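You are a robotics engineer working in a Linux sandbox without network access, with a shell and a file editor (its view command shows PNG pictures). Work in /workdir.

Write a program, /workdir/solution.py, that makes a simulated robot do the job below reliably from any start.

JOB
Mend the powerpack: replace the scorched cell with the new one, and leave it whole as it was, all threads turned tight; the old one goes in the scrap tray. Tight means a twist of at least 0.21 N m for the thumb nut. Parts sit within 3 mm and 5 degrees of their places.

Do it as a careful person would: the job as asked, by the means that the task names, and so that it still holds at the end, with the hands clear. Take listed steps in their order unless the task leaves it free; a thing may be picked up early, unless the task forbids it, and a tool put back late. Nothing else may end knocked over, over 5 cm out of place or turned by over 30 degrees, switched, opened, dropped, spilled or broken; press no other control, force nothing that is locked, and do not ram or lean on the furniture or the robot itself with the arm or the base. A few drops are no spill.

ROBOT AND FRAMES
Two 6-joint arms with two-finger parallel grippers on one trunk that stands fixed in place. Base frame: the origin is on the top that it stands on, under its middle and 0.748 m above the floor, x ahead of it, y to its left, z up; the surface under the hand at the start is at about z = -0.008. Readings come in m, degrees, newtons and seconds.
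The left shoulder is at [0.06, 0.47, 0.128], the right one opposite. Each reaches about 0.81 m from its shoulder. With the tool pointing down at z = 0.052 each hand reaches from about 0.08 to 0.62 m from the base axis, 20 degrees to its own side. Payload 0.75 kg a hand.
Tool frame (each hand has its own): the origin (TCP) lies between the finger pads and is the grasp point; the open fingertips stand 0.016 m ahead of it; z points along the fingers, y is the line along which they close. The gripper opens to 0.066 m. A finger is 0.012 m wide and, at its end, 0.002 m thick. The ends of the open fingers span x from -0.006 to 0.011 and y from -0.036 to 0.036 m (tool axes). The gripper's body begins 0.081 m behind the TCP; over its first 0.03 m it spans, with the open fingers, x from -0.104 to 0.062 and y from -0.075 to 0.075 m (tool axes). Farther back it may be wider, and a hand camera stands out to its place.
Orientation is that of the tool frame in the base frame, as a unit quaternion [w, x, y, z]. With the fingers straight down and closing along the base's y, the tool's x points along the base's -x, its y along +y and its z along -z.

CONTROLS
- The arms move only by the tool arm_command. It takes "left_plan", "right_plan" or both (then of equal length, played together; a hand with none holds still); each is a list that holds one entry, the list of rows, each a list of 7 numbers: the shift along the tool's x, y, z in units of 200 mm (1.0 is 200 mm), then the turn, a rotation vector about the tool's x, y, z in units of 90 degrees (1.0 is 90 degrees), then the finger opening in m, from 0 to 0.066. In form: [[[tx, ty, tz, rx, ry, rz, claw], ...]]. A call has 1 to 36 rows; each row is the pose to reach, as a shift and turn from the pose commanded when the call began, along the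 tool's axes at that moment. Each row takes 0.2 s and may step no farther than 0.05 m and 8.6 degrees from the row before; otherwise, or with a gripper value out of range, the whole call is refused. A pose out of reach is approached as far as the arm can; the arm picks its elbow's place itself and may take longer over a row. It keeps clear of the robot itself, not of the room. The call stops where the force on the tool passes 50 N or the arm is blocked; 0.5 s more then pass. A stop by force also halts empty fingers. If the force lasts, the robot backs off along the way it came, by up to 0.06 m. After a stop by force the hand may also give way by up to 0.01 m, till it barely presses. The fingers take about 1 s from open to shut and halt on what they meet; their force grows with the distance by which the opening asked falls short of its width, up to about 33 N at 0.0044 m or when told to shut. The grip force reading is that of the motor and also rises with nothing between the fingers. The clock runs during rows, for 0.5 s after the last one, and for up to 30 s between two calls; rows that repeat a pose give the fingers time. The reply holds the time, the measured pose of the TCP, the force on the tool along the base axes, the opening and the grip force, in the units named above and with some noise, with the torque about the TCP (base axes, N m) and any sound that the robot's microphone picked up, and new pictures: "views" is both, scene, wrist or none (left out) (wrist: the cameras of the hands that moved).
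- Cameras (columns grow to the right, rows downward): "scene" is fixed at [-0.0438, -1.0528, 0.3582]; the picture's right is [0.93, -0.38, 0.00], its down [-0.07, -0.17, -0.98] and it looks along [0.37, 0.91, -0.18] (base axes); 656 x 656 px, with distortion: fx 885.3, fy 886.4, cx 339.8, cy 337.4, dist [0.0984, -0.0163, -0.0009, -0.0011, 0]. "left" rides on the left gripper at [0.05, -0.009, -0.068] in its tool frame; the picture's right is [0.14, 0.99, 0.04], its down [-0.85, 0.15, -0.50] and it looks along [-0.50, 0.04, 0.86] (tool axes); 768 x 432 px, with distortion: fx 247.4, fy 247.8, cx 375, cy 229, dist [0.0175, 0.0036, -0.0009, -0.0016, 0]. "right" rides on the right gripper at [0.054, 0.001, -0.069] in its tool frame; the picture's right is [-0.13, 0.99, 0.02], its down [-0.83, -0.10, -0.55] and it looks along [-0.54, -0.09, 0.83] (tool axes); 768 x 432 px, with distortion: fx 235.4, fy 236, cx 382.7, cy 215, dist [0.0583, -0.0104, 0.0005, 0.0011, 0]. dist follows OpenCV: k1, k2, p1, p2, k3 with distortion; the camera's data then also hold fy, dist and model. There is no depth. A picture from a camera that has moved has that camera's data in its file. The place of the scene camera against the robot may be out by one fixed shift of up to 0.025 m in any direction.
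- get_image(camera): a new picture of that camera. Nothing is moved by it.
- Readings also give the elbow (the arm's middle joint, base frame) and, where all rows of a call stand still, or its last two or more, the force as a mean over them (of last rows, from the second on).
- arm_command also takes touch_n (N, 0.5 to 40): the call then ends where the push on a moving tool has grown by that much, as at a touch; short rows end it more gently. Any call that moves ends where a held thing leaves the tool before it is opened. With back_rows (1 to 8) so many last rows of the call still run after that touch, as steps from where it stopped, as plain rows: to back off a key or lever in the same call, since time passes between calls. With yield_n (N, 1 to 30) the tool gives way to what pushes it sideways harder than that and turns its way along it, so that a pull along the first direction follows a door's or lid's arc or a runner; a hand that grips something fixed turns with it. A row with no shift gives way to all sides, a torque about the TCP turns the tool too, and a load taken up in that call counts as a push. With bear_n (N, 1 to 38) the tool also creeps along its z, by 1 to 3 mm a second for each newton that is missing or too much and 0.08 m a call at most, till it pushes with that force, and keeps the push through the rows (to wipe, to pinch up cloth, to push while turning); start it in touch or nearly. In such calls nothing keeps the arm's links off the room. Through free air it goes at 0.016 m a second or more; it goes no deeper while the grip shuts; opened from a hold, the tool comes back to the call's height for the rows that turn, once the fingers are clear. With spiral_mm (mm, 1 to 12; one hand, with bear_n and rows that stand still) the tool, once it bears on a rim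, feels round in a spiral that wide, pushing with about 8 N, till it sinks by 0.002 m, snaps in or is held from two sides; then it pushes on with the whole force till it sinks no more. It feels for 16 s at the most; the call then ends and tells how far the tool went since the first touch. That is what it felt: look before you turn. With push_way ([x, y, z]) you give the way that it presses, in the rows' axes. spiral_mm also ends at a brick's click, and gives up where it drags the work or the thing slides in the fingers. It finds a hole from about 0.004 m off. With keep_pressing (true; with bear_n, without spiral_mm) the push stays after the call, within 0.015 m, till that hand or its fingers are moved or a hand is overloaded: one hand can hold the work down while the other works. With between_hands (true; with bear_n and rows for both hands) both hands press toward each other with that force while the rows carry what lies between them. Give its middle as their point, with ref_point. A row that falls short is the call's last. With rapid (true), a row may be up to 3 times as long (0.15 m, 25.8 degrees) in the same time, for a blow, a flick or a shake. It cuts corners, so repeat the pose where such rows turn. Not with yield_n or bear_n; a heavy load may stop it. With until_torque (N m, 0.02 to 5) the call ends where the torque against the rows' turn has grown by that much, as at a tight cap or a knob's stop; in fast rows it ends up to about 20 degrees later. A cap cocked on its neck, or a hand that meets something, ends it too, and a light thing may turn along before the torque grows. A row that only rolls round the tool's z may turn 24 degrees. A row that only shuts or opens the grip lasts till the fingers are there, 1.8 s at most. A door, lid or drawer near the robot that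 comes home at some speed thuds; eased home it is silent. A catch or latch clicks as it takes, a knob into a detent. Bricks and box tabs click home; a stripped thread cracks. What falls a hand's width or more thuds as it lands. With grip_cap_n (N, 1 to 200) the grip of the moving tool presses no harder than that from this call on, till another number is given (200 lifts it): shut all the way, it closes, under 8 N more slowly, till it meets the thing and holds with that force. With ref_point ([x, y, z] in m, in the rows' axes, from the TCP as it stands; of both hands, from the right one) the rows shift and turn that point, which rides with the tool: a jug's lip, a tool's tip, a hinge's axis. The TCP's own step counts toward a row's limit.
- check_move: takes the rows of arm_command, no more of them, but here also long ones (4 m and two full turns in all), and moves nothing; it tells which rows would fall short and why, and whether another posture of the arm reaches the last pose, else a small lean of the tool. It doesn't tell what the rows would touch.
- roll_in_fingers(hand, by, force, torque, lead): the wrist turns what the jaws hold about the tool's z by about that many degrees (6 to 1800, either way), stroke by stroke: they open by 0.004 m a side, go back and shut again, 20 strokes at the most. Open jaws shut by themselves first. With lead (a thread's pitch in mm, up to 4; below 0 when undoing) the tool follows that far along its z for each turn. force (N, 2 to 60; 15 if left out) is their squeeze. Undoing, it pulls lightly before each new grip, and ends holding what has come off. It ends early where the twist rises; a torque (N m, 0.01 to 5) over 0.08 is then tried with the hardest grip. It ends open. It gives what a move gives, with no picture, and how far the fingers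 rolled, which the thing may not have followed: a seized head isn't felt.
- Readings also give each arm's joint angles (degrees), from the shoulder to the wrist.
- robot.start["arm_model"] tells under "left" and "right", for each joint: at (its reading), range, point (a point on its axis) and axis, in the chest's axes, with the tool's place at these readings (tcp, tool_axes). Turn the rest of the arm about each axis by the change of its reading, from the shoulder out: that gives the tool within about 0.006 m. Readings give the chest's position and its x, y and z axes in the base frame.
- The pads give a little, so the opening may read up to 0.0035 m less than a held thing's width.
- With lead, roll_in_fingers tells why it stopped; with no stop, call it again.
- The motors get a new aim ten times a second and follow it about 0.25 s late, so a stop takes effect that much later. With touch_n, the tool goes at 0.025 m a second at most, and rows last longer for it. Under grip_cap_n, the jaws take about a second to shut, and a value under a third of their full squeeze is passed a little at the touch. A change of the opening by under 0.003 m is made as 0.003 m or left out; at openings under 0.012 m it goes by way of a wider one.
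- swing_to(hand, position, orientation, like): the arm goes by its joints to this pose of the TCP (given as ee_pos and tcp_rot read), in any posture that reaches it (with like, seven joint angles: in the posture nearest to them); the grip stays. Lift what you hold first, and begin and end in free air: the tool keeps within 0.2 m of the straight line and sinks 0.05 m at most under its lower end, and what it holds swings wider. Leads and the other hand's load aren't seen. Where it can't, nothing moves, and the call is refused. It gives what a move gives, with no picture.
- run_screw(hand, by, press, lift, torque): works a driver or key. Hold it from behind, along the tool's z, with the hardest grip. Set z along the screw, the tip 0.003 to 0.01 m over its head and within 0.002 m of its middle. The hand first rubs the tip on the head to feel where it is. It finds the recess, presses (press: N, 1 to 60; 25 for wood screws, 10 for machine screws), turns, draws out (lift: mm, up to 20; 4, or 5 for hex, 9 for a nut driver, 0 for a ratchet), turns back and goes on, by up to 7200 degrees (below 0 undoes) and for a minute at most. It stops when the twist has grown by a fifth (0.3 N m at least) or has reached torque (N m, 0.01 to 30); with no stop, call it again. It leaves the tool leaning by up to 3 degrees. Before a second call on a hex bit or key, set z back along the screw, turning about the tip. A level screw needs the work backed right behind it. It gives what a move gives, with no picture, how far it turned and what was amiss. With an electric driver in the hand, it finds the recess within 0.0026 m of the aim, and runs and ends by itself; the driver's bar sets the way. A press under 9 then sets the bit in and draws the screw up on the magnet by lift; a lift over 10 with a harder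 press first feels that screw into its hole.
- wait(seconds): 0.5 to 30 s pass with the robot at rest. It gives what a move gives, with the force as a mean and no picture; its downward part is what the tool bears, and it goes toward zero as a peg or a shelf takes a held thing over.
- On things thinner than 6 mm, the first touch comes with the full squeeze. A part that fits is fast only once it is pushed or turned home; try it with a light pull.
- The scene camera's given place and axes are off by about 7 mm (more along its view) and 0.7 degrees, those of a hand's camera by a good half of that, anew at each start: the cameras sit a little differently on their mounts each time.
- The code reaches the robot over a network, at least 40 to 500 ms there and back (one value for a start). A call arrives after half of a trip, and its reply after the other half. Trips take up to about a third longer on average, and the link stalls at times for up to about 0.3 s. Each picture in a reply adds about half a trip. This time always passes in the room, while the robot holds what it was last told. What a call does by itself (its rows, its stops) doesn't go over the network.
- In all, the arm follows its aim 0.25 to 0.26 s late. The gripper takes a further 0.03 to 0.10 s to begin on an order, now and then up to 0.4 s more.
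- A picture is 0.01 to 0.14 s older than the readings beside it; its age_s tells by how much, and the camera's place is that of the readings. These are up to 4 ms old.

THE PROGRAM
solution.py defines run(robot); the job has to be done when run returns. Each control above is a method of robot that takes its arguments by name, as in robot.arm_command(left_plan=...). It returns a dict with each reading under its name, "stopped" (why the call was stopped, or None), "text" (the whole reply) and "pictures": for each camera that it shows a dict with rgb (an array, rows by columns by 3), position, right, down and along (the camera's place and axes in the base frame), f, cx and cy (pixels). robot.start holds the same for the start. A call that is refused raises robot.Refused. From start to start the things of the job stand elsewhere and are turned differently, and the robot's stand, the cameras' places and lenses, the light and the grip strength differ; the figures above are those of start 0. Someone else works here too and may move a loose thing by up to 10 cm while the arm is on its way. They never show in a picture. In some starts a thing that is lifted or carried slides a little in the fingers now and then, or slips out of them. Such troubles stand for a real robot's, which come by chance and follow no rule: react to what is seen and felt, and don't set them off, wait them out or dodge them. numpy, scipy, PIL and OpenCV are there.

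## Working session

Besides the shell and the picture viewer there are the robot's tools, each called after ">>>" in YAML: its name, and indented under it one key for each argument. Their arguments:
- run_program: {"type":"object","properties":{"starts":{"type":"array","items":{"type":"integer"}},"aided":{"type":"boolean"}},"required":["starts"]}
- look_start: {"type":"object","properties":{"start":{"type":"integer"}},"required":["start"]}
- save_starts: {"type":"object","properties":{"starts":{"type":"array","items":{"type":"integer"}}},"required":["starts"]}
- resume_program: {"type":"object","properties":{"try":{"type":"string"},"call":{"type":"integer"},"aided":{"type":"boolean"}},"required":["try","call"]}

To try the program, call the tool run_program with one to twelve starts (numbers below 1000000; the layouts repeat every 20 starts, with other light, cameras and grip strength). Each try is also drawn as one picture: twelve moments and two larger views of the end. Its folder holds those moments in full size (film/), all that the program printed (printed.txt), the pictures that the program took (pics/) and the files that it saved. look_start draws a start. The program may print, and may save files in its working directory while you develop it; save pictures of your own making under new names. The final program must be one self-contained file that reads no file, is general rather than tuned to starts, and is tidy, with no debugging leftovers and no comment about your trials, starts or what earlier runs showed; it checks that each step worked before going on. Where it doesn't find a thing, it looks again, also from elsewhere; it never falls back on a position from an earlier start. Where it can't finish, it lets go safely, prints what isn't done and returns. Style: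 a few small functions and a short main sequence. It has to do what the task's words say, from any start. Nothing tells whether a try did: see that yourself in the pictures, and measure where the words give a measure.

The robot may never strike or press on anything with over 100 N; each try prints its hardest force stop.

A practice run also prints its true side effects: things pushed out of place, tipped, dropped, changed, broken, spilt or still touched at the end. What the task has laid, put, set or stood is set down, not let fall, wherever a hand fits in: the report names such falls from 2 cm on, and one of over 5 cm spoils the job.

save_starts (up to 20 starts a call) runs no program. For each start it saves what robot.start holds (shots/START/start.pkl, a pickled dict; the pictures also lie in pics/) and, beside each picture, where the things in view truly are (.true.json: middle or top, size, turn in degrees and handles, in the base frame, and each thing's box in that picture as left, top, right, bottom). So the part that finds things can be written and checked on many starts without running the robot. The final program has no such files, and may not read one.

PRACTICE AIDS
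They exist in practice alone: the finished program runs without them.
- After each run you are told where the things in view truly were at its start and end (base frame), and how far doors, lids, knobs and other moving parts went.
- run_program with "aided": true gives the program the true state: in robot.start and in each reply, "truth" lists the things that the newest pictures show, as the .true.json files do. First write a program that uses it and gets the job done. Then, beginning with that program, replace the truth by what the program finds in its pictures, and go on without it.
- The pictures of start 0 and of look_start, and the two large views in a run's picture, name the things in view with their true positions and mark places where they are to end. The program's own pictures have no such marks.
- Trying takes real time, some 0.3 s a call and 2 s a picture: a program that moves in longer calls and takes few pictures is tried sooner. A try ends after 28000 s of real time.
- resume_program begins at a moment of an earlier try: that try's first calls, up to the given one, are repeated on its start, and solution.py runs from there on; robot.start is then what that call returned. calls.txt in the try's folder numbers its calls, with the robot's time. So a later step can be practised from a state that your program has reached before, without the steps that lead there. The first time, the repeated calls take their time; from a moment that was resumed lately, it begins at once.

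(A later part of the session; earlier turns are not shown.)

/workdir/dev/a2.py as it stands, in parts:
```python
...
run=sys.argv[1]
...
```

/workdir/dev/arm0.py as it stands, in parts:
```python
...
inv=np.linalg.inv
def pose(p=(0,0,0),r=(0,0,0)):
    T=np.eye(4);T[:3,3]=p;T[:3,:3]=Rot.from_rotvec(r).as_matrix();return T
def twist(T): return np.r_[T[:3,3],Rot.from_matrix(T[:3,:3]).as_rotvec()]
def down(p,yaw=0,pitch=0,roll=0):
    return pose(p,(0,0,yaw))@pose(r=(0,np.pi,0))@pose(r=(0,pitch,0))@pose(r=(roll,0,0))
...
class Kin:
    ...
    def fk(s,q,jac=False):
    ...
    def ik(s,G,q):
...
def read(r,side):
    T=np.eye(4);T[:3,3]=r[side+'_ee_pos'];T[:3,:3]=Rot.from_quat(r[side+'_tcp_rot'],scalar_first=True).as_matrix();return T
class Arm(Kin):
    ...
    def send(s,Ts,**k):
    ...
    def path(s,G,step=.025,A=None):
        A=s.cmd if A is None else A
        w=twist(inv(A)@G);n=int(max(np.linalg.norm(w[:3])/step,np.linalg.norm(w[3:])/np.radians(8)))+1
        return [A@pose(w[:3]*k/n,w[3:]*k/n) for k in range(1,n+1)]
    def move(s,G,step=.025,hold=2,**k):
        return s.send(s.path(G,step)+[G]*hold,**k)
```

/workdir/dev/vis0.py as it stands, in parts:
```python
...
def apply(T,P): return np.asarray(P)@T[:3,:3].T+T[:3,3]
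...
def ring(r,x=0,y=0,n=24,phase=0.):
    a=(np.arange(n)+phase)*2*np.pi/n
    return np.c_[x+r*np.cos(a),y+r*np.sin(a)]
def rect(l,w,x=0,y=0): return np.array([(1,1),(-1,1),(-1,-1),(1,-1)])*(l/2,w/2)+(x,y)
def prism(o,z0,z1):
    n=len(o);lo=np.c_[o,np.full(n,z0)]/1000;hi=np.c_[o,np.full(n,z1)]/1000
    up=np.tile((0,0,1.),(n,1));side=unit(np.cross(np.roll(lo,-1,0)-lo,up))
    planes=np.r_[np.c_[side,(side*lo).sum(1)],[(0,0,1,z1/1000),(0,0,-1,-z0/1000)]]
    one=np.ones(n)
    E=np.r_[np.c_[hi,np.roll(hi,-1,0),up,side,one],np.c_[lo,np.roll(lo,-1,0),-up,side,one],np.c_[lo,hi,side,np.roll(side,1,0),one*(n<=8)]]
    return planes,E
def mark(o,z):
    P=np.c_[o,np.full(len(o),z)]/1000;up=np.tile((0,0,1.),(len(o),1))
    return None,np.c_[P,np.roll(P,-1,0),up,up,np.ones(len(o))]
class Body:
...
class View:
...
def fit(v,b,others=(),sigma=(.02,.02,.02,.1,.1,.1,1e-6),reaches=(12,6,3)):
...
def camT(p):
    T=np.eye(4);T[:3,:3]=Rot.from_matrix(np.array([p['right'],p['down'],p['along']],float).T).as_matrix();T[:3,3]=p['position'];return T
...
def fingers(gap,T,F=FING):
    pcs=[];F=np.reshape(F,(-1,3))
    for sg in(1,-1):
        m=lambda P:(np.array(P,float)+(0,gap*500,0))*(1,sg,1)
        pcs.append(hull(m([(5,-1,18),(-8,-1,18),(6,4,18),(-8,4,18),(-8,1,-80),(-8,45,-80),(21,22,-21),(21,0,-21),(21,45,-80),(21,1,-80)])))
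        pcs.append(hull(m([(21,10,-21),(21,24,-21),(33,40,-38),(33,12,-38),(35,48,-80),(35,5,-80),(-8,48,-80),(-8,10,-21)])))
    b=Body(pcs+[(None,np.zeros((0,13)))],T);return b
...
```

View /tmp/a.png

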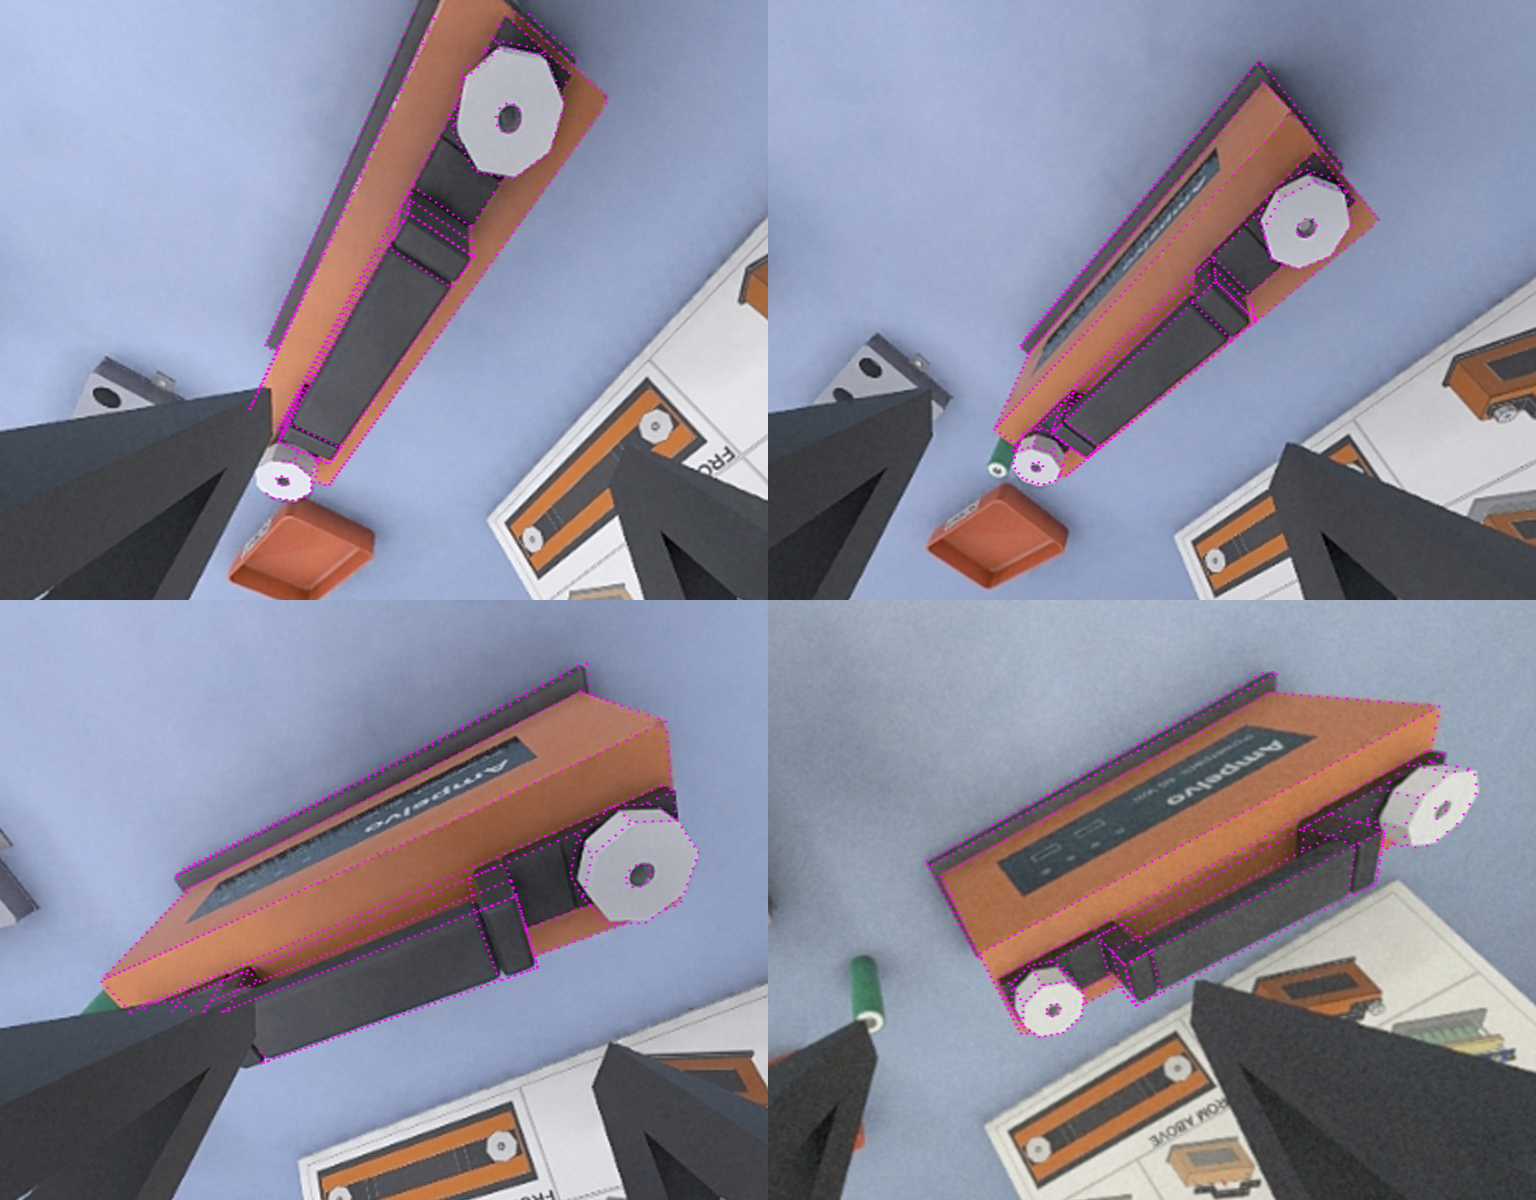

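```bash
cd /workdir/dev && cat > shapefit.py <<'EOF'
from vis0 import *
def refine(make,par,obs,iters=6,reach=3,sigma=(.02,.02,.02,.1,.1,.1,1e-6),verbose=True):
    """obs: list of [view,T,size,others,extra]; make(par,extra)->pieces"""
    names=list(par)
    for it in range(iters):
        A=np.eye(len(names))*.3;g=np.zeros(len(names));sc=[]
        for o in obs:
            v,T,S,others,ex=o
            b=Body(make(par,ex),T,S);s,H=fit(v,b,others,sigma=sigma,reaches=(reach+1,reach));o[1]=b.T
            if H is None:continue
            sc.append(s)
            P,D,n,at,w,r,G=b.last;Q=P*S
            Jp=np.c_[G,np.cross(Q,G)];Js=[]
            for k in names:
                E=Body(make({**par,k:par[k]+.01},ex),T).edges[b.k]
                Js.append((((E[:,:3]+(E[:,3:6]-E[:,:3])*b.fr[:,None])-P)*S*G).sum(1)/.01)
            Js=np.array(Js).T
            Hp=Jp.T@(Jp*w[:,None])+np.diag(1/np.square(sigma[:6]));C=Js.T@(Jp*w[:,None])
            A+=Js.T@(Js*w[:,None])-C@np.linalg.solve(Hp,C.T);g+=Js.T@(w*r)-C@np.linalg.solve(Hp,Jp.T@(w*r))
        d=np.linalg.solve(A,g)
        for k,x in zip(names,d):par[k]+=x*1.3
    sd=np.sqrt(np.diag(inv(A)))
    if verbose:print('score',np.mean(sc).round(3),' '.join(f'{k}={par[k]:.2f}({e:.2f})' for k,e in zip(names,sd)))
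    return par
EOF
python3 a2.py 003_start1 >/dev/null; cat > a3.py <<'EOF'
from shapefit import *
import pickle
from arm0 import *
def make(p,ex):
    pcs=[prism(rect(p['bl'],p['bw']),p['b0'],p['b1']),prism(rect(p['hl'],p['hw']),10,109),prism(rect(2*p['p0'],p['gw']),p['g0'],p['g1'])]
    for sg in(1,-1):
        pcs+=[prism(rect(p['p1']-p['p0'],p['pw'],sg*(p['p0']+p['p1'])/2),109,p['pt']),prism(rect(p['fl']-p['p1'],p['fw'],sg*(p['fl']+p['p1'])/2),109,p['ft'])]
    for sg,ph,dz in ex: pcs+=[prism(ring(p['nr'],88*sg,n=8,phase=ph),117+dz,p['nt']+dz),mark(ring(p['hr'],88*sg),p['nt']+dz)]
    return pcs
for run in('003_start0','003_start1'):
    par=dict(bl=220,bw=72,b0=0,b1=10,hl=212,hw=56,p0=43,p1=55,gw=24,g0=131,g1=143,pw=24,pt=143,fl=104,fw=24,ft=117,nr=15.3,nt=134,hr=3.3)
    st,W,S,pcs,out=pickle.load(open(f'/tmp/{run}.pkl','rb'))
    tb=[t for t in st['truth'] if t['name']=='powerpack base'][0]
    ex=[(np.sign(apply(inv(W),t['centre'])[0]),(t['yaw']-tb['yaw'])/45,0 if run[-1]=='0' else .7) for t in st['truth'] if t['name']=='thumb nut']
    obs=[[View(r['pictures'][h],camT(r['pictures'][h])),T,S,[fingers(.066,read(r,h))],ex] for h,r,T,sc,H in out]
    refine(make,par,obs,8)
    new=[]
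    for (h,r,T,sc,H),o in zip(out,obs):
        b=Body(make(par,ex),o[1],S);sc,H=fit(o[0],b,o[3],reaches=(5,3,2));new.append((h,r,b.T,sc,H))
    pickle.dump((st,W,S,pcs,new),open(f'/tmp/{run}b.pkl','wb'))
EOF
python3 a3.py; cat > a4.py <<'EOF'
from vis0 import *
import pickle
from arm0 import *
for run in('003_start0','003_start1'):
    st,W,S,pcs,out=pickle.load(open(f'/tmp/{run}b.pkl','rb'))
    for side in('left','right'):
        K=Kin(st,side);print(run,side)
        rows=[]
        for h,r,T,sc,H in out:
            if h!=side:continue
            C=camT(r['pictures'][h]);R=read(r,h)
            q=np.radians(r[h+'_joint angles'])[J]
            true=W@inv(T)@R
            _,Jm=K.fk(q,True)
            e=np.r_[true[:3,3]-R[:3,3],Rot.from_matrix(true[:3,:3]@R[:3,:3].T).as_rotvec()]
            w=twist(inv(R)@true)
            rows.append(np.r_[sc,np.degrees(q),np.degrees(np.linalg.solve(Jm,e)),R[2,:2]])
        rows=np.array(rows)
        if run[-1]=='0' or side=='left':
          for x in rows[np.argsort(rows[:,-2])][:]:print('%.2f |'%x[0],' '.join('%4.0f'%a for a in x[1:7]),'|',' '.join('%5.1f'%a for a in x[7:13]),'|',x[13:].round(2))
EOF
python3 a4.py
```

```text
score 0.709 bl=218.71(0.18) bw=71.17(0.12) b0=3.08(0.26) b1=3.12(0.25) hl=211.45(0.08) hw=55.69(0.04) p0=42.47(0.03) p1=53.75(0.04) gw=23.23(0.05) g0=132.91(0.09) g1=141.75(0.06) pw=22.47(0.07) pt=142.08(0.08) fl=103.89(0.05) fw=23.48(0.05) ft=116.20(0.08) nr=14.58(0.02) nt=134.16(0.06) hr=3.04(0.04)
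score 0.714 bl=219.32(0.22) bw=71.71(0.10) b0=4.79(0.45) b1=5.31(0.39) hl=211.66(0.11) hw=55.76(0.04) p0=42.58(0.03) p1=53.80(0.04) gw=23.41(0.03) g0=133.65(0.15) g1=142.46(0.10) pw=23.00(0.05) pt=142.72(0.10) fl=103.76(0.07) fw=23.54(0.04) ft=116.62(0.12) nr=14.78(0.02) nt=134.65(0.09) hr=2.96(0.05)
003_start0 left
0.76 |   61   -4   91  -15   87   74 |  -0.2  -1.2   1.2   1.5  -2.5   0.7 | [-0.27 -0.02]
0.40 |   39   -4   88   15   88  -44 |  -3.6  -5.0   7.6   5.2  -6.4  -4.2 | [-0.27 -0.09]
0.66 |   42   -7   88    2   84   -6 |   0.1  -0.8   0.7   1.7  -2.3   1.0 | [-0.26 -0.  ]
0.79 |   68    6   79  -18   90   36 |   0.2  -0.7   0.8   1.5  -2.4   1.0 | [-0.25  0.2 ]
0.70 |   51  -10   94    0   80  -33 |   0.7  -0.7   0.6   1.5  -2.2   1.6 | [-0.23  0.14]
0.66 |   47    2   86    7   82  -15 |   0.1  -1.2   1.5   1.9  -3.1   0.8 | [-0.2  -0.08]
0.64 |   45    3   85   -1   80  -10 |  -0.1  -0.8   1.1   2.0  -2.8   0.8 | [-0.19  0.06]
0.67 |   50    1   89   -6   76  -18 |   0.3  -0.9   1.0   1.7  -2.6   1.2 | [-0.19  0.17]
0.66 |   48   -0   83    4   87    1 |   0.0  -0.9   1.1   1.8  -2.8   0.9 | [-0.18 -0.07]
0.73 |   62   21   59   -9   96   47 |  -0.1  -1.0   1.4   1.6  -2.8   0.9 | [-0.17  0.05]
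0.68 |   52    9   82   -8   84   32 |  -0.1  -0.8   0.9   1.7  -2.6   0.8 | [-0.15  0.08]
0.71 |   49    1   75    8   99  -31 |   0.5  -1.0   1.2   1.7  -2.8   1.3 | [-0.14 -0.07]
0.71 |   51    9   75    5   85   25 |  -0.1  -0.9   1.2   1.7  -2.8   0.7 | [-0.13 -0.16]
0.68 |   56   18   66  -14   99   38 |  -0.1  -0.9   1.2   1.6  -2.7   0.9 | [-0.1   0.22]
0.69 |   39   -1   88    5   85   31 |  -0.4  -1.1   1.3   1.8  -2.9   0.4 | [-0.07 -0.15]
0.75 |   48   18   55   -1  104  -57 |   0.2  -1.8   2.7   2.1  -3.4   1.2 | [-0.02  0.05]
0.69 |   48   18   55   10  105   11 |  -0.0  -1.4   2.1   1.7  -3.4   0.7 | [-0.02 -0.17]
0.64 |   45   12   72    3   94   34 |  -0.2  -1.2   1.6   1.7  -3.0   0.6 | [-0.01 -0.07]
0.48 |   46   23   54   13  110  -28 |  -0.6  -4.5   7.3   1.7  -5.5  -0.5 | [-0.   -0.25]
0.71 |   51   20   47   -2  120   70 |  -0.4  -2.6   4.1   1.7  -4.3   0.6 | [-0.    0.12]
0.64 |   45   18   54   13  104   22 |  -0.2  -1.5   2.3   1.7  -3.5   0.5 | [ 0.02 -0.22]
0.73 |   56   10   77   -9   86  -56 |   0.5  -1.3   2.0   1.9  -3.2   1.4 | [0.07 0.17]
0.46 |   48   28   48    9  108    4 |  -0.6  -4.5   7.5   1.5  -5.5  -0.1 | [ 0.08 -0.14]
0.53 |   64   26   51  -22  105  -57 |   0.3  -4.5   7.7   2.0  -5.1   2.5 | [0.31 0.19]
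003_start0 right
0.68 |   58   48   15   11   97   13 |  -0.2 -12.1  22.9   2.1 -13.8  -0.6 | [-0.3   0.24]
0.66 |   62   40   32    3   86   30 |  -0.1  -2.0   3.6   2.1  -3.6   1.5 | [-0.29  0.22]
0.69 |   74   40   30  -12   92   -3 |  -0.1  -2.4   4.2   2.2  -3.6   2.0 | [-0.29 -0.2 ]
0.70 |   71   36   32  -13   93  -11 |  -0.2  -2.7   4.8   2.3  -3.9   2.1 | [-0.29 -0.26]
0.68 |   68   29   51  -10   85   60 |  -0.2  -0.8   1.2   2.1  -2.5   1.5 | [-0.28  0.15]
0.69 |   64   42   29   -2   89   42 |  -0.1  -1.7   3.0   2.0  -3.3   1.7 | [-0.28  0.21]
0.70 |   56   46   16   12  102  -68 |  -0.3 -16.9  33.1   1.5 -18.2  -2.0 | [-0.27 -0.18]
0.66 |   62   39   35   -4   90   36 |  -0.3  -2.0   3.6   2.4  -3.7   1.6 | [-0.27  0.11]
0.71 |   65   24   51   -4   84   50 |  -0.2  -1.0   1.6   2.2  -2.8   1.4 | [-0.27  0.22]
0.69 |   68   43   18    1  103  -21 |  -0.1  -7.8  15.0   2.3  -9.1   1.5 | [-0.26 -0.08]
0.70 |   71   23   57   -4   82  -27 |  -0.1  -1.5   2.2   2.3  -2.6   1.5 | [-0.24 -0.19]
0.69 |   59   34   41    0   88   27 |  -0.2  -1.6   2.8   2.3  -3.2   1.5 | [-0.24  0.13]
0.45 |   62   30   47    5   84  -58 |  -1.9  -8.6  15.4   4.3 -10.3  -1.4 | [-0.24 -0.21]
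0.70 |   60   28   45    3   86   41 |  -0.2  -1.5   2.4   2.3  -3.2   1.3 | [-0.23  0.27]
0.62 |   62   33   48    5   82  -61 |  -0.2  -2.2   3.9   2.2  -3.5   1.2 | [-0.22 -0.22]
0.69 |   65   47   18   -4   97   58 |  -0.1  -3.5   6.4   2.0  -5.1   1.9 | [-0.22  0.24]
0.70 |   62   33   40    1   89   44 |  -0.2  -1.5   2.5   2.2  -3.3   1.4 | [-0.21  0.23]
0.65 |   51   24   60   10   80   26 |  -0.1  -1.2   2.0   2.3  -2.8   1.2 | [-0.19  0.27]
0.59 |   59   34   41    7   88  -76 |  -0.4  -2.9   5.3   2.4  -4.1   0.9 | [-0.18 -0.24]
0.68 |   62   25   58   -2   82   64 |  -0.3  -0.7   1.1   2.2  -2.6   1.2 | [-0.15  0.23]
0.70 |   70   32   39   -5   95  -40 |  -0.2  -2.5   4.3   2.3  -3.5   1.6 | [-0.13 -0.22]
0.44 |   68   27   54   -5   85  -64 |  -2.3  -6.4  11.7   4.5  -8.8  -0.5 | [-0.04 -0.26]
0.45 |   61   37   30    2  101   71 |   0.0   2.7  -4.8   1.5   1.2   2.1 | [-0.03  0.2 ]
0.68 |   54   30   45    9   92   49 |  -0.2  -1.5   2.7   2.3  -3.4   1.2 | [-0.02  0.26]
003_start1 left
0.72 |   66   -3   86   15   89  -43 |   1.0   0.5  -0.5  -4.0   0.3  -2.8 | [-0.27 -0.09]
0.77 |   72  -17  100    3   76  -51 |   1.0   0.6  -0.7  -4.2   0.5  -2.8 | [-0.27  0.24]
0.77 |   68   -7   87    1   84   -7 |   1.1   0.5  -0.4  -3.9   0.1  -2.7 | [-0.26  0.01]
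0.77 |   75   -5   89   -7   83   15 |   1.0  -0.1   0.5  -3.7  -0.9  -2.7 | [-0.25  0.05]
0.68 |   57    7   76    9   88  -24 |   1.3   0.8  -1.1  -4.0   0.7  -2.4 | [-0.2  -0.08]
0.74 |   72    5   82   -2   81  -10 |   1.3   0.3  -0.4  -4.0   0.1  -2.4 | [-0.2   0.07]
0.78 |   74    3   84    7   83  -14 |   0.7   0.6  -0.7  -3.4   0.5  -3.1 | [-0.2  -0.07]
0.79 |   76    2   87   -6   77  -18 |   1.2   0.6  -1.0  -4.0   0.6  -2.7 | [-0.19  0.17]
0.69 |   75    1   80    3   88    1 |   1.0   0.2  -0.0  -3.8  -0.3  -2.8 | [-0.18 -0.05]
0.32 |   79    8   81   -9   84   32 |  -1.9  -1.8   1.1   0.1   0.2  -6.0 | [-0.17  0.07]
0.62 |   82   20   64  -14  100   37 |   1.4   0.4  -0.9  -4.1   0.3  -2.4 | [-0.09  0.24]
0.44 |   66   -0   86    5   86   32 |   0.8   0.2  -0.9  -4.3   2.4  -2.9 | [-0.07 -0.14]
0.51 |   71   20   61   -1   98  -13 |   1.4  -0.1   0.3  -4.1  -0.5  -1.9 | [-0.02  0.02]
0.67 |   72   13   69    3   95   35 |   1.3   0.4  -0.6  -4.0   0.1  -2.5 | [-0.01 -0.07]
0.46 |   77   11   69   -7   90  -56 |   1.9   3.4  -4.5  -4.5   1.0  -1.8 | [-0.01  0.23]
0.50 |   75   18   51   -3  106  -56 |   1.7   2.7  -3.9  -4.1   0.1  -1.7 | [-0.01  0.11]
0.31 |   77   22   43   -3  122   69 |  -2.5 -10.7  20.2  -1.5  -9.2  -4.6 | [-0.01  0.12]
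0.40 |   74   21   51   -1  106  -57 |   2.1   7.4 -11.8  -4.8   6.2  -2.2 | [0.   0.03]
0.57 |   73   25   51   13  112  -27 |   0.9  -1.5   2.1  -3.5  -3.6  -3.1 | [ 0.   -0.25]
0.66 |   72   20   50   12  106   23 |   1.0  -0.5   0.9  -3.8  -0.8  -2.9 | [ 0.02 -0.21]
0.59 |   74   29   47    8  109    3 |   0.5   0.4  -0.7  -2.8   0.3  -3.0 | [ 0.08 -0.14]
0.78 |   82   14   74   -9   88  -57 |   1.1   0.5  -0.7  -4.2   0.4  -2.6 | [0.09 0.15]
0.72 |   62   19   54   17  107   30 |   1.4   0.6  -0.9  -4.0   0.3  -2.1 | [ 0.14 -0.24]
0.67 |   50   15   62   16  110   25 |   1.5   1.0  -1.5  -4.0   0.7  -2.0 | [ 0.21 -0.19]
003_start1 right
```

```bash
cd /workdir/dev && cat > a5.py <<'EOF'
from shapefit import *
import pickle
from arm0 import *
from scipy.optimize import least_squares
def make(p,ex):
    pcs=[prism(rect(p['bl'],p['bw']),0,p['b1']),prism(rect(p['hl'],p['hw']),p['b1'],109),prism(rect(2*p['p0'],p['gw']),p['g0'],p['g1'])]
    for sg in(1,-1):
        pcs+=[prism(rect(p['p1']-p['p0'],p['pw'],sg*(p['p0']+p['p1'])/2),109,p['pt']),prism(rect(p['fl']-p['p1'],p['fw'],sg*(p['fl']+p['p1'])/2),109,p['ft'])]
    for sg,ph,dz in ex: pcs+=[prism(ring(p['nr'],88*sg,n=8,phase=ph),117+dz,p['nt']+dz),mark(ring(p['hr'],88*sg),p['nt']+dz)]
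    return pcs
def grav(K,q):
    T,Jm=K.fk(q,True);P=K.P;A=K.A
    pts=[((P[1]+P[2])/2,.8,1),(P[3],.74,2),(P[5],.55,4),(apply(T,(-.02,0,-.1)),.25,5)]
    return np.array([sum(np.cross(c-P[j],(0,0,-9.81*m))@A[j] for c,m,k in pts if k>=j) for j in range(6)])
for run in('003_start0','003_start1'):
    par=dict(bl=219,bw=71.4,b1=10,hl=211.5,hw=55.7,p0=42.5,p1=53.8,gw=23.3,g0=133,g1=142,pw=23,pt=142.5,fl=103.8,fw=23.5,ft=116.5,nr=14.6,nt=134,hr=3.)
    st,W,S,pcs,out=pickle.load(open(f'/tmp/{run}b.pkl','rb'))
    tb=[t for t in st['truth'] if t['name']=='powerpack base'][0]
    ex=[(np.sign(apply(inv(W),t['centre'])[0]),(t['yaw']-tb['yaw'])/45,0 if run[-1]=='0' else .7) for t in st['truth'] if t['name']=='thumb nut']
    for side in('left','right'):
        K=Kin(st,side);print(run,side)
        O=[o for o in out if o[0]==side]
        Xs=[inv(read(r,h))@camT(r['pictures'][h]) for h,r,*_ in O]
        X=Xs[0]@pose(*np.mean([twist(inv(Xs[0])@x) for x in Xs],0).reshape(2,3))
        Q=[K.ik(camT(r['pictures'][h])@inv(X),np.radians(r[h+'_joint angles'])[J]) for h,r,*_ in O]
        Gs=[grav(K,q) for q in Q]
        obs=[[View(r['pictures'][h],camT(r['pictures'][h])),T,S,[fingers(.066,read(r,h))],ex] for h,r,T,sc,H in O]
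        sig=np.r_[[.05]*6,[.005]*2,[.02]*3,[.003]*3,[.006]*3,[.0005]*3,.006,.002]
        def pred(x,i): return inv(K.fk(Q[i]+x[:6]+np.r_[0,x[6:11]]*Gs[i])@pose(x[11:14],x[14:17])@X)@W@pose(x[17:20],(0,0,x[20]))
        def res(x):
            R=[]
            for i,o in enumerate(obs):
                M=inv(o[0].T)@o[1];M[:3,3]*=1+x[21]
                R.append(twist(X@M@inv(pred(x,i))@inv(X)))
            return np.array(R)
        for it in range(2):
            x=least_squares(lambda x:np.r_[(res(x)/([.0007]*3+[.004]*3)).ravel(),x/sig],np.zeros(22),loss='cauchy' if it else 'soft_l1',x_scale=sig).x
            if it==0:
                for i,o in enumerate(obs):o[1]=o[0].T@pred(x,i)
                refine(make,par,obs,5)
        print('off',np.degrees(x[:6]).round(2),'sag deg/Nm',np.degrees(x[6:11]).round(2),'cam',(x[11:14]*1000).round(1),np.degrees(x[14:17]).round(2),'pack',x[17:]*1000)
        R=res(x)*([1000]*3+[57.3]*3);print('rms',R.std(0).round(2),'max',np.abs(R).max(0).round(2),'grav',np.mean(Gs,0).round(2),np.std(Gs,0).round(2))
EOF
python3 a5.py
```

```text
003_start0 left
score 0.741 bl=219.53(0.24) bw=71.83(0.12) b1=6.85(0.29) hl=211.88(0.12) hw=55.73(0.05) p0=42.41(0.04) p1=53.74(0.05) gw=23.30(0.06) g0=133.25(0.16) g1=142.13(0.11) pw=22.74(0.09) pt=142.62(0.13) fl=104.02(0.07) fw=23.72(0.06) ft=116.36(0.14) nr=14.57(0.02) nt=134.29(0.10) hr=3.08(0.05)
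off [ 0.53  0.27 -0.48  1.78 -2.1   0.46] sag deg/Nm [-0.02  0.01 -0.07  0.23  0.15] cam [-4.1 -0.1  0.8] [ 0.09 -0.02 -0.01] pack [  9.4132   0.0486  -0.0678 -16.8659   0.9075]
rms [0.42 0.44 0.43 0.13 0.15 0.06] max [1.21 1.47 0.91 0.42 0.4  0.15] grav [0.   5.84 3.85 0.01 0.11 0.  ] [0.   0.9  0.15 0.14 0.09 0.01]
003_start0 right
score 0.698 bl=221.39(0.24) bw=74.61(0.14) b1=1.78(0.20) hl=212.51(0.12) hw=55.85(0.08) p0=42.42(0.05) p1=53.66(0.06) gw=22.68(0.08) g0=133.28(0.12) g1=142.59(0.09) pw=22.11(0.10) pt=142.81(0.10) fl=104.19(0.07) fw=23.21(0.08) ft=116.15(0.10) nr=14.65(0.03) nt=134.74(0.08) hr=2.91(0.07)
off [-0.82 -0.51 -1.76  2.88 -0.52  0.56] sag deg/Nm [ 0.05  0.37  0.91 -0.42  0.17] cam [-0.2  3.2 -0.3] [-0.18 -0.01  0.01] pack [ 0.2022 -0.1158 -0.1696 11.6253 -0.2944]
rms [2.05 0.62 1.52 0.48 0.43 0.4 ] max [9.56 1.61 5.17 2.16 2.02 1.84] grav [0.   8.02 3.89 0.   0.27 0.  ] [0.   0.42 0.13 0.1  0.04 0.01]
003_start1 left
score 0.76 bl=218.76(0.45) bw=72.36(0.15) b1=2.92(0.64) hl=211.99(0.19) hw=55.53(0.05) p0=42.57(0.03) p1=53.67(0.05) gw=23.31(0.04) g0=134.04(0.22) g1=142.60(0.14) pw=23.04(0.06) pt=142.92(0.14) fl=103.78(0.12) fw=23.48(0.06) ft=116.95(0.17) nr=14.77(0.03) nt=134.66(0.13) hr=2.89(0.06)
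off [ 1.17  0.08 -0.68 -4.18  0.2  -2.04] sag deg/Nm [-0.01  0.07  0.1   0.53  0.08] cam [ 1.6 -0.4 -2.7] [0.1  0.19 0.02] pack [-1.5851 -0.0779 -0.0251  9.0581 16.2828]
rms [1.93 1.23 1.23 0.34 0.39 0.12] max [8.21 4.69 2.69 0.65 0.98 0.33] grav [ 0.    5.92  3.84 -0.03  0.11  0.  ] [0.   0.93 0.18 0.12 0.1  0.01]
003_start1 right
score 0.739 bl=220.13(0.27) bw=72.43(0.14) b1=3.48(0.44) hl=211.99(0.13) hw=56.02(0.06) p0=42.67(0.04) p1=53.57(0.05) gw=23.26(0.05) g0=133.53(0.20) g1=142.86(0.13) pw=22.72(0.09) pt=143.17(0.15) fl=103.91(0.08) fw=23.60(0.07) ft=116.61(0.17) nr=14.81(0.03) nt=135.16(0.12) hr=3.03(0.05)
off [-0.93 -0.52 -0.86  1.02  1.94 -0.23] sag deg/Nm [0.05 0.14 0.38 0.14 0.12] cam [-2.4 -3.5  0.5] [ 0.1   0.02 -0.  ] pack [ 1.1467 -0.0832 -0.0481 -2.977  -0.0478]
rms [0.44 0.51 0.65 0.17 0.16 0.1 ] max [1.22 1.12 1.48 0.44 0.45 0.22] grav [ 0.    6.85  3.73 -0.11  0.09  0.  ] [0.   0.79 0.21 0.11 0.09 0.01]
```

```bash
cd /workdir && cat > solution.py <<'EOF'
import sys; sys.path.insert(0,'/workdir/dev')
from arm0 import *
def run(robot):
    log=[]
    A={h:Arm(robot,h) for h in('left','right')}
    for a in A.values():a.claw=.066
    A['right'].move(down((.3,-.47,.32)))
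    a=A['left']
    G=down((.33,.08,.22),-1.0)
    a.move(G)
    a.r=robot.swing_to(hand='left',position=list(G[:3,3]),orientation=list(Rot.from_matrix(G[:3,:3]).as_quat(scalar_first=True)));a.cmd=G
    q0=a.ik(G,a.q);log.append((-1,q0,a.r))
    for j in range(6):
        st=np.radians([.1,.2,.15,.15,.15,.15][j])
        for k in list(range(1,12))+list(range(10,-12,-1))+[-5,0]:
            q=q0.copy();q[j]+=k*st
            a.send([a.fk(q)]*2);log.append((j,q,a.r))
    pickle.dump((robot.start,log),open('log.pkl','wb'))
EOF
cat > dev/a6.py <<'EOF'
from arm0 import *
import glob,sys
for f in sorted(glob.glob('../runs/004*/log.pkl')):
    st,log=pickle.load(open(f,'rb'));K=Kin(st,'left')
    def Q(r):
        q=np.radians(r['left_joint angles'])[J];T,Jm=K.fk(q,True);G=read(r,'left')
        e=np.r_[G[:3,3]-T[:3,3],Rot.from_matrix(G[:3,:3]@T[:3,:3].T).as_rotvec()];w=np.r_[[1/.0001]*3,[1/.0008]*3]
        return q+np.linalg.lstsq(np.r_[Jm*w[:,None],np.eye(6)/.001],np.r_[e*w,np.zeros(6)],rcond=None)[0],Jm
    q0=log[0][1];print(f,np.degrees(q0),np.degrees(Q(log[0][2])[0]-q0))
    for j in range(6):
        L=[(q,r) for i,q,r in log if i==j]
        c=np.degrees([q[j]-q0[j] for q,r in L]);m=np.degrees([Q(r)[0][j]-q0[j] for q,r in L])
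        tau=np.array([-(Q(r)[1].T@np.r_[r['left_wrist_force'],r['left_wrist_torque']])[j] for q,r in L])
        print(j,'step',c[0].round(2),'lag',' '.join('%d'%round(100*x) for x in c-m),'| K',np.polyfit(np.radians(c-m),tau,1))
EOF
```

```text
(no output)
```

>>> run_program:
  starts: [0,1]

```text
start 0: the program ran to its end; ended at 219 s after 213 calls; force stops 0; side effects: none; picture: runs/004_start0/film.png
truly, at the start (base frame, m): powerpack base middle [0.36, 0.121, 0.056], turned -78.0 degrees; cell middle [0.404, -0.053, 0.024], turned 66.0 degrees; pack hood middle [0.36, 0.121, 0.051], turned -78.0 degrees; carrying handle middle [0.36, 0.121, 0.118], turned -78.0 degrees; thumb nut middle [0.341, 0.207, 0.117], turned -78.0 degrees; thumb nut middle [0.379, 0.035, 0.117], turned -78.0 degrees; pack scrap top [0.503, -0.176, -0.005], turned -84.0 degrees; mug middle [0.134, -0.137, 0.039], turned 141.0 degrees; scrap tray middle [0.503, -0.176, 0.006], turned -84.0 degrees; leaflet middle [0.62, 0.21, 0.118], turned -72.0 degrees
truly, at the end (base frame, m): powerpack base middle [0.36, 0.121, 0.056], turned -78.0 degrees; cell middle [0.404, -0.053, 0.024], turned 66.0 degrees; pack hood middle [0.36, 0.121, 0.051], turned -78.0 degrees; carrying handle middle [0.36, 0.121, 0.118], turned -78.0 degrees; thumb nut middle [0.341, 0.207, 0.117], turned -78.0 degrees; thumb nut middle [0.379, 0.035, 0.117], turned -78.0 degrees; pack scrap top [0.503, -0.176, -0.005], turned -84.0 degrees; mug middle [0.134, -0.137, 0.039], turned 141.0 degrees; leaflet middle [0.62, 0.21, 0.118], turned -72.0 degrees; scrap tray middle [0.503, -0.176, 0.006], turned -84.0 degrees

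start 1: the program ran to its end; ended at 225 s after 213 calls; force stops 0; side effects: none; picture: runs/004_start1/film.png
truly, at the start (base frame, m): powerpack base middle [0.177, 0.019, 0.059], turned -90.0 degrees; cell middle [0.354, -0.132, 0.026], turned -136.0 degrees; pack hood middle [0.177, 0.019, 0.053], turned -90.0 degrees; carrying handle middle [0.177, 0.019, 0.122], turned -90.0 degrees; thumb nut middle [0.176, 0.11, 0.123], turned -88.0 degrees; thumb nut middle [0.177, -0.072, 0.122], turned 115.0 degrees; pack scrap top [0.336, 0.028, -0.004], turned -36.0 degrees; scrap tray middle [0.336, 0.028, 0.006], turned -36.0 degrees; leaflet middle [0.562, 0.119, 0.135], turned -80.0 degrees; mug middle [0.096, -0.243, 0.04], turned 159.0 degrees
truly, at the end (base frame, m): powerpack base middle [0.177, 0.019, 0.059], turned -90.0 degrees; cell middle [0.354, -0.132, 0.026], turned -136.0 degrees; pack hood middle [0.177, 0.019, 0.053], turned -90.0 degrees; carrying handle middle [0.177, 0.019, 0.122], turned -90.0 degrees; thumb nut middle [0.176, 0.11, 0.123], turned -88.0 degrees; thumb nut middle [0.177, -0.072, 0.122], turned 115.0 degrees; pack scrap top [0.336, 0.028, -0.004], turned -36.0 degrees; scrap tray middle [0.336, 0.028, 0.006], turned -36.0 degrees; leaflet middle [0.562, 0.119, 0.135], turned -80.0 degrees; mug middle [0.096, -0.243, 0.04], turned 159.0 degrees
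```

```bash
cd /workdir/dev; python3 a6.py
```

```text
../runs/004_start0/log.pkl [55.2951 24.2149 57.6446 -0.0033 98.1887 -2.0437] [-0.0808  0.1705  0.4467 -0.025   0.0306 -0.0332]
0 step 0.1 lag 20 14 11 20 13 23 33 25 20 19 22 12 2 -8 -8 -18 -14 -9 -12 -9 -1 6 -4 -14 -5 -3 -13 -6 -1 -11 -13 -12 -11 23 29 | K [72.446  -0.0286]
1 step 0.2 lag -27 -27 -8 -44 -25 -4 -19 0 1 -45 -29 -49 -72 -90 -109 -128 -149 -171 -191 -208 -229 -251 -271 -265 -287 -247 -264 -281 -268 -286 -270 -275 -295 -170 -70 | K [35.7115  0.4218]
2 step 0.15 lag -11 4 -19 -6 -9 -6 9 12 27 5 -13 -27 -23 -6 -22 -39 -54 -56 -70 -29 -26 -7 -31 -32 -45 -58 -33 -36 -22 -13 -22 -36 18 38 26 | K [378.8019  -0.3048]
3 step 0.15 lag 25 40 18 33 48 22 37 11 26 41 12 -3 20 11 -4 -19 16 1 -14 -29 7 -8 -23 8 -7 -22 7 -8 -20 10 -6 -26 9 33 37 | K [12.6393 -0.0575]
4 step 0.15 lag -35 -21 -6 12 -26 -11 4 -33 -18 -25 -9 -24 -40 -38 -51 -66 -83 -100 -28 -43 -58 -72 -88 -3 -17 -65 -71 -86 -28 -43 -58 -39 -53 33 -22 | K [96.676  -0.2735]
5 step 0.15 lag 10 13 18 33 48 30 25 -2 13 28 16 2 -26 -12 -27 -42 -57 -40 -49 -64 -40 -47 -22 -37 -52 -27 -42 -57 -32 -40 -55 -70 -57 3 2 | K [4.2617 0.0003]
../runs/004_start1/log.pkl [55.3053 24.2322 57.6102  0.0011 98.2081 -2.0374] [-0.0215  0.3135  0.2263 -0.1301 -0.0112 -0.0083]
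0 step 0.1 lag 12 22 28 20 26 29 23 32 26 16 25 14 4 -4 -14 -24 -21 -20 -14 -22 -14 -12 -22 -21 -15 -25 -20 -19 -17 -16 -26 -24 -19 20 4 | K [46.8235 -0.0514]
1 step 0.2 lag -42 -19 0 -38 -19 -59 -38 -35 -45 -26 -10 -33 -53 -73 -93 -115 -135 -157 -177 -192 -216 -238 -258 -277 -294 -307 -316 -288 -284 -268 -285 -266 -281 -160 -58 | K [27.0073  0.1717]
2 step 0.15 lag 21 -10 6 21 0 12 6 1 8 22 43 32 16 8 -28 -45 -24 -40 -43 -30 -45 -32 -13 -25 -12 -27 -33 -10 -22 -37 -52 -67 2 71 31 | K [282.4128  -0.8695]
3 step 0.15 lag 17 32 48 12 27 42 16 31 46 12 27 12 -3 -18 -1 -19 10 -5 -20 0 -15 -10 -25 -40 -14 -28 -24 0 -10 -7 1 -14 -11 17 41 | K [25.326  -0.0021]
4 step 0.15 lag -5 -37 -22 -8 -31 -16 -3 9 -33 -18 -3 -18 -33 -48 -24 -39 -54 -41 -56 -40 -53 -14 -27 -39 -14 -27 -42 -50 -65 -81 -90 -54 -69 -4 17 | K [194.7927   0.3497]
5 step 0.15 lag -2 13 28 8 23 -5 10 25 15 30 17 2 -13 -28 -16 -31 -46 -21 -36 -23 -38 -53 -31 -45 -14 -29 -44 -28 -34 -5 -20 -35 -9 -1 -5 | K [ 4.5221 -0.006 ]
```

```bash
cd /workdir && cat > solution.py <<'EOF'
import sys; sys.path.insert(0,'/workdir/dev')
from arm0 import *
def run(robot):
    log=[];rng=np.random.default_rng(0)
    A={h:Arm(robot,h) for h in('left','right')}
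    for a in A.values():a.claw=.066
    A['right'].move(down((.3,-.47,.32)))
    a=A['left']
    G=down((.33,.08,.22),-1.0)
    a.move(G)
    def swing(G):
        a.r=robot.swing_to(hand='left',position=list(G[:3,3]),orientation=list(Rot.from_matrix(G[:3,:3]).as_quat(scalar_first=True)));a.cmd=G
    swing(G)
    amp=np.radians([.5,1.9,.8,.8,1.,.9]);mid=np.radians([0,-1.5,0,0,0,0])
    back=np.radians([.6,-3.6,1.,1.,1.5,1.5])
    for m in range(8):
        for k in range(14):
            T=G@pose(rng.uniform(-.002,.002,3));q=a.ik(T,a.q)
            if m==0: a.send([T]*2)
            if m==1: swing(T)
            if m==2: a.send([a.fk(q+mid+amp*(-1)**i*(1-i/10)) for i in range(11)])
            if m==3: a.send([a.fk(q+mid+amp*(-1)**(i//2)*(1-(i//2)/8)) for i in range(18)])
            if m==4: a.send([a.fk(q+back*f) for f in(1,1,0,0)])
            if m==5: a.send([a.fk(q+back*f) for f in(1.5,1.5,1,.5,0,0)])
            if m==6: a.send([a.fk(q+mid+1.8*amp*(-1)**i*(1-i/16)) for i in range(17)])
            if m==7: a.send([T@pose((0,0,-f)) for f in(.03,.04,.02,0,0)])
            log.append((m,q,a.r))
    pickle.dump((robot.start,log),open('log.pkl','wb'))
EOF
cat > dev/a7.py <<'EOF'
from arm0 import *
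import glob,sys
for f in sorted(glob.glob(f'../runs/{sys.argv[1]}*/log.pkl')):
    st,log=pickle.load(open(f,'rb'));K=Kin(st,'left')
    def Q(r):
        q=np.radians(r['left_joint angles'])[J];T,Jm=K.fk(q,True);G=read(r,'left')
        e=np.r_[G[:3,3]-T[:3,3],Rot.from_matrix(G[:3,:3]@T[:3,:3].T).as_rotvec()];w=np.r_[[1/.0001]*3,[1/.0008]*3]
        return q+np.linalg.lstsq(np.r_[Jm*w[:,None],np.eye(6)/.001],np.r_[e*w,np.zeros(6)],rcond=None)[0],Jm
    for j in sorted({l[0] for l in log}):
        L=[(q,r) for i,q,r in log if i==j]
        e=np.degrees([q-Q(r)[0] for q,r in L]);c=np.array([twist(inv(K.fk(q))@read(r,'left'))[:3]*1000 for q,r in L])
        print(j,'lag',e.mean(0).round(2),'sd',e.std(0).round(2),'mm',c.mean(0).round(1),c.std(0).round(2),round(L[-1][1]['time_s']-L[-2][1]['time_s'],1))
EOF
```

```text
(no output)
```

>>> run_program:
  starts: [0,1]
  aided: true

```text
start 0: the program crashed; ended at 177 s after 88 calls; force stops 0; side effects: none; picture: runs/005_start0/film.png
truly, at the start (base frame, m): powerpack base middle [0.36, 0.121, 0.056], turned -78.0 degrees; cell middle [0.404, -0.053, 0.024], turned 66.0 degrees; pack hood middle [0.36, 0.121, 0.051], turned -78.0 degrees; carrying handle middle [0.36, 0.121, 0.118], turned -78.0 degrees; thumb nut middle [0.341, 0.207, 0.117], turned -78.0 degrees; thumb nut middle [0.379, 0.035, 0.117], turned -78.0 degrees; pack scrap top [0.503, -0.176, -0.005], turned -84.0 degrees; mug middle [0.134, -0.137, 0.039], turned 141.0 degrees; scrap tray middle [0.503, -0.176, 0.006], turned -84.0 degrees; leaflet middle [0.62, 0.21, 0.118], turned -72.0 degrees
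truly, at the end (base frame, m): powerpack base middle [0.36, 0.121, 0.056], turned -78.0 degrees; cell middle [0.404, -0.053, 0.024], turned 66.0 degrees; pack hood middle [0.36, 0.121, 0.051], turned -78.0 degrees; carrying handle middle [0.36, 0.121, 0.118], turned -78.0 degrees; thumb nut middle [0.341, 0.207, 0.117], turned -78.0 degrees; thumb nut middle [0.379, 0.035, 0.117], turned -78.0 degrees; pack scrap top [0.503, -0.176, -0.005], turned -84.0 degrees; mug middle [0.134, -0.137, 0.039], turned 141.0 degrees; leaflet middle [0.62, 0.21, 0.118], turned -72.0 degrees; scrap tray middle [0.503, -0.176, 0.006], turned -84.0 degrees
Traceback (most recent call last):
  File "solution.py", line 25, in run
    if m==6: a.send([a.fk(q+mid+1.8*amp*(-1)**i*(1-i/16)) for i in range(17)])
             ~~~~~~^^^^^^^^^^^^^^^^^^^^^^^^^^^^^^^^^^^^^^^^^^^^^^^^^^^^^^^^^^^
  File "/workdir/dev/arm0.py", line 51, in send
    s.r=s.robot.arm_command(**{s.side+'_plan':[rows]},**kk);s.cmd=part[-1]
        ~~~~~~~~~~~~~~~~~~~^^^^^^^^^^^^^^^^^^^^^^^^^^^^^^^^
Refused: row 2 steps farther than a row can; nothing moved

start 1: the program crashed; ended at 179 s after 88 calls; force stops 0; side effects: none; picture: runs/005_start1/film.png
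truly, at the start (base frame, m): powerpack base middle [0.177, 0.019, 0.059], turned -90.0 degrees; cell middle [0.354, -0.132, 0.026], turned -136.0 degrees; pack hood middle [0.177, 0.019, 0.053], turned -90.0 degrees; carrying handle middle [0.177, 0.019, 0.122], turned -90.0 degrees; thumb nut middle [0.176, 0.11, 0.123], turned -88.0 degrees; thumb nut middle [0.177, -0.072, 0.122], turned 115.0 degrees; pack scrap top [0.336, 0.028, -0.004], turned -36.0 degrees; scrap tray middle [0.336, 0.028, 0.006], turned -36.0 degrees; leaflet middle [0.562, 0.119, 0.135], turned -80.0 degrees; mug middle [0.096, -0.243, 0.04], turned 159.0 degrees
truly, at the end (base frame, m): powerpack base middle [0.177, 0.019, 0.059], turned -90.0 degrees; cell middle [0.354, -0.132, 0.026], turned -136.0 degrees; pack hood middle [0.177, 0.019, 0.053], turned -90.0 degrees; carrying handle middle [0.177, 0.019, 0.122], turned -90.0 degrees; thumb nut middle [0.176, 0.11, 0.123], turned -88.0 degrees; thumb nut middle [0.177, -0.072, 0.122], turned 115.0 degrees; pack scrap top [0.336, 0.028, -0.004], turned -36.0 degrees; scrap tray middle [0.336, 0.028, 0.006], turned -36.0 degrees; leaflet middle [0.562, 0.119, 0.135], turned -80.0 degrees; mug middle [0.096, -0.243, 0.04], turned 159.0 degrees
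Traceback (most recent call last):
  File "solution.py", line 25, in run
    if m==6: a.send([a.fk(q+mid+1.8*amp*(-1)**i*(1-i/16)) for i in range(17)])
             ~~~~~~^^^^^^^^^^^^^^^^^^^^^^^^^^^^^^^^^^^^^^^^^^^^^^^^^^^^^^^^^^^
  File "/workdir/dev/arm0.py", line 51, in send
    s.r=s.robot.arm_command(**{s.side+'_plan':[rows]},**kk);s.cmd=part[-1]
        ~~~~~~~~~~~~~~~~~~~^^^^^^^^^^^^^^^^^^^^^^^^^^^^^^^^
Refused: row 2 steps farther than a row can; nothing moved
```

```bash
cd /workdir/dev; python3 a7.py 005
```

```text
(no output)
```

```bash
cd /workdir && sed -i 's/1.8\*amp/amp*[1.6,1,1.4,1.6,1.4,1.6]/' solution.py
```

```text
(no output)
```

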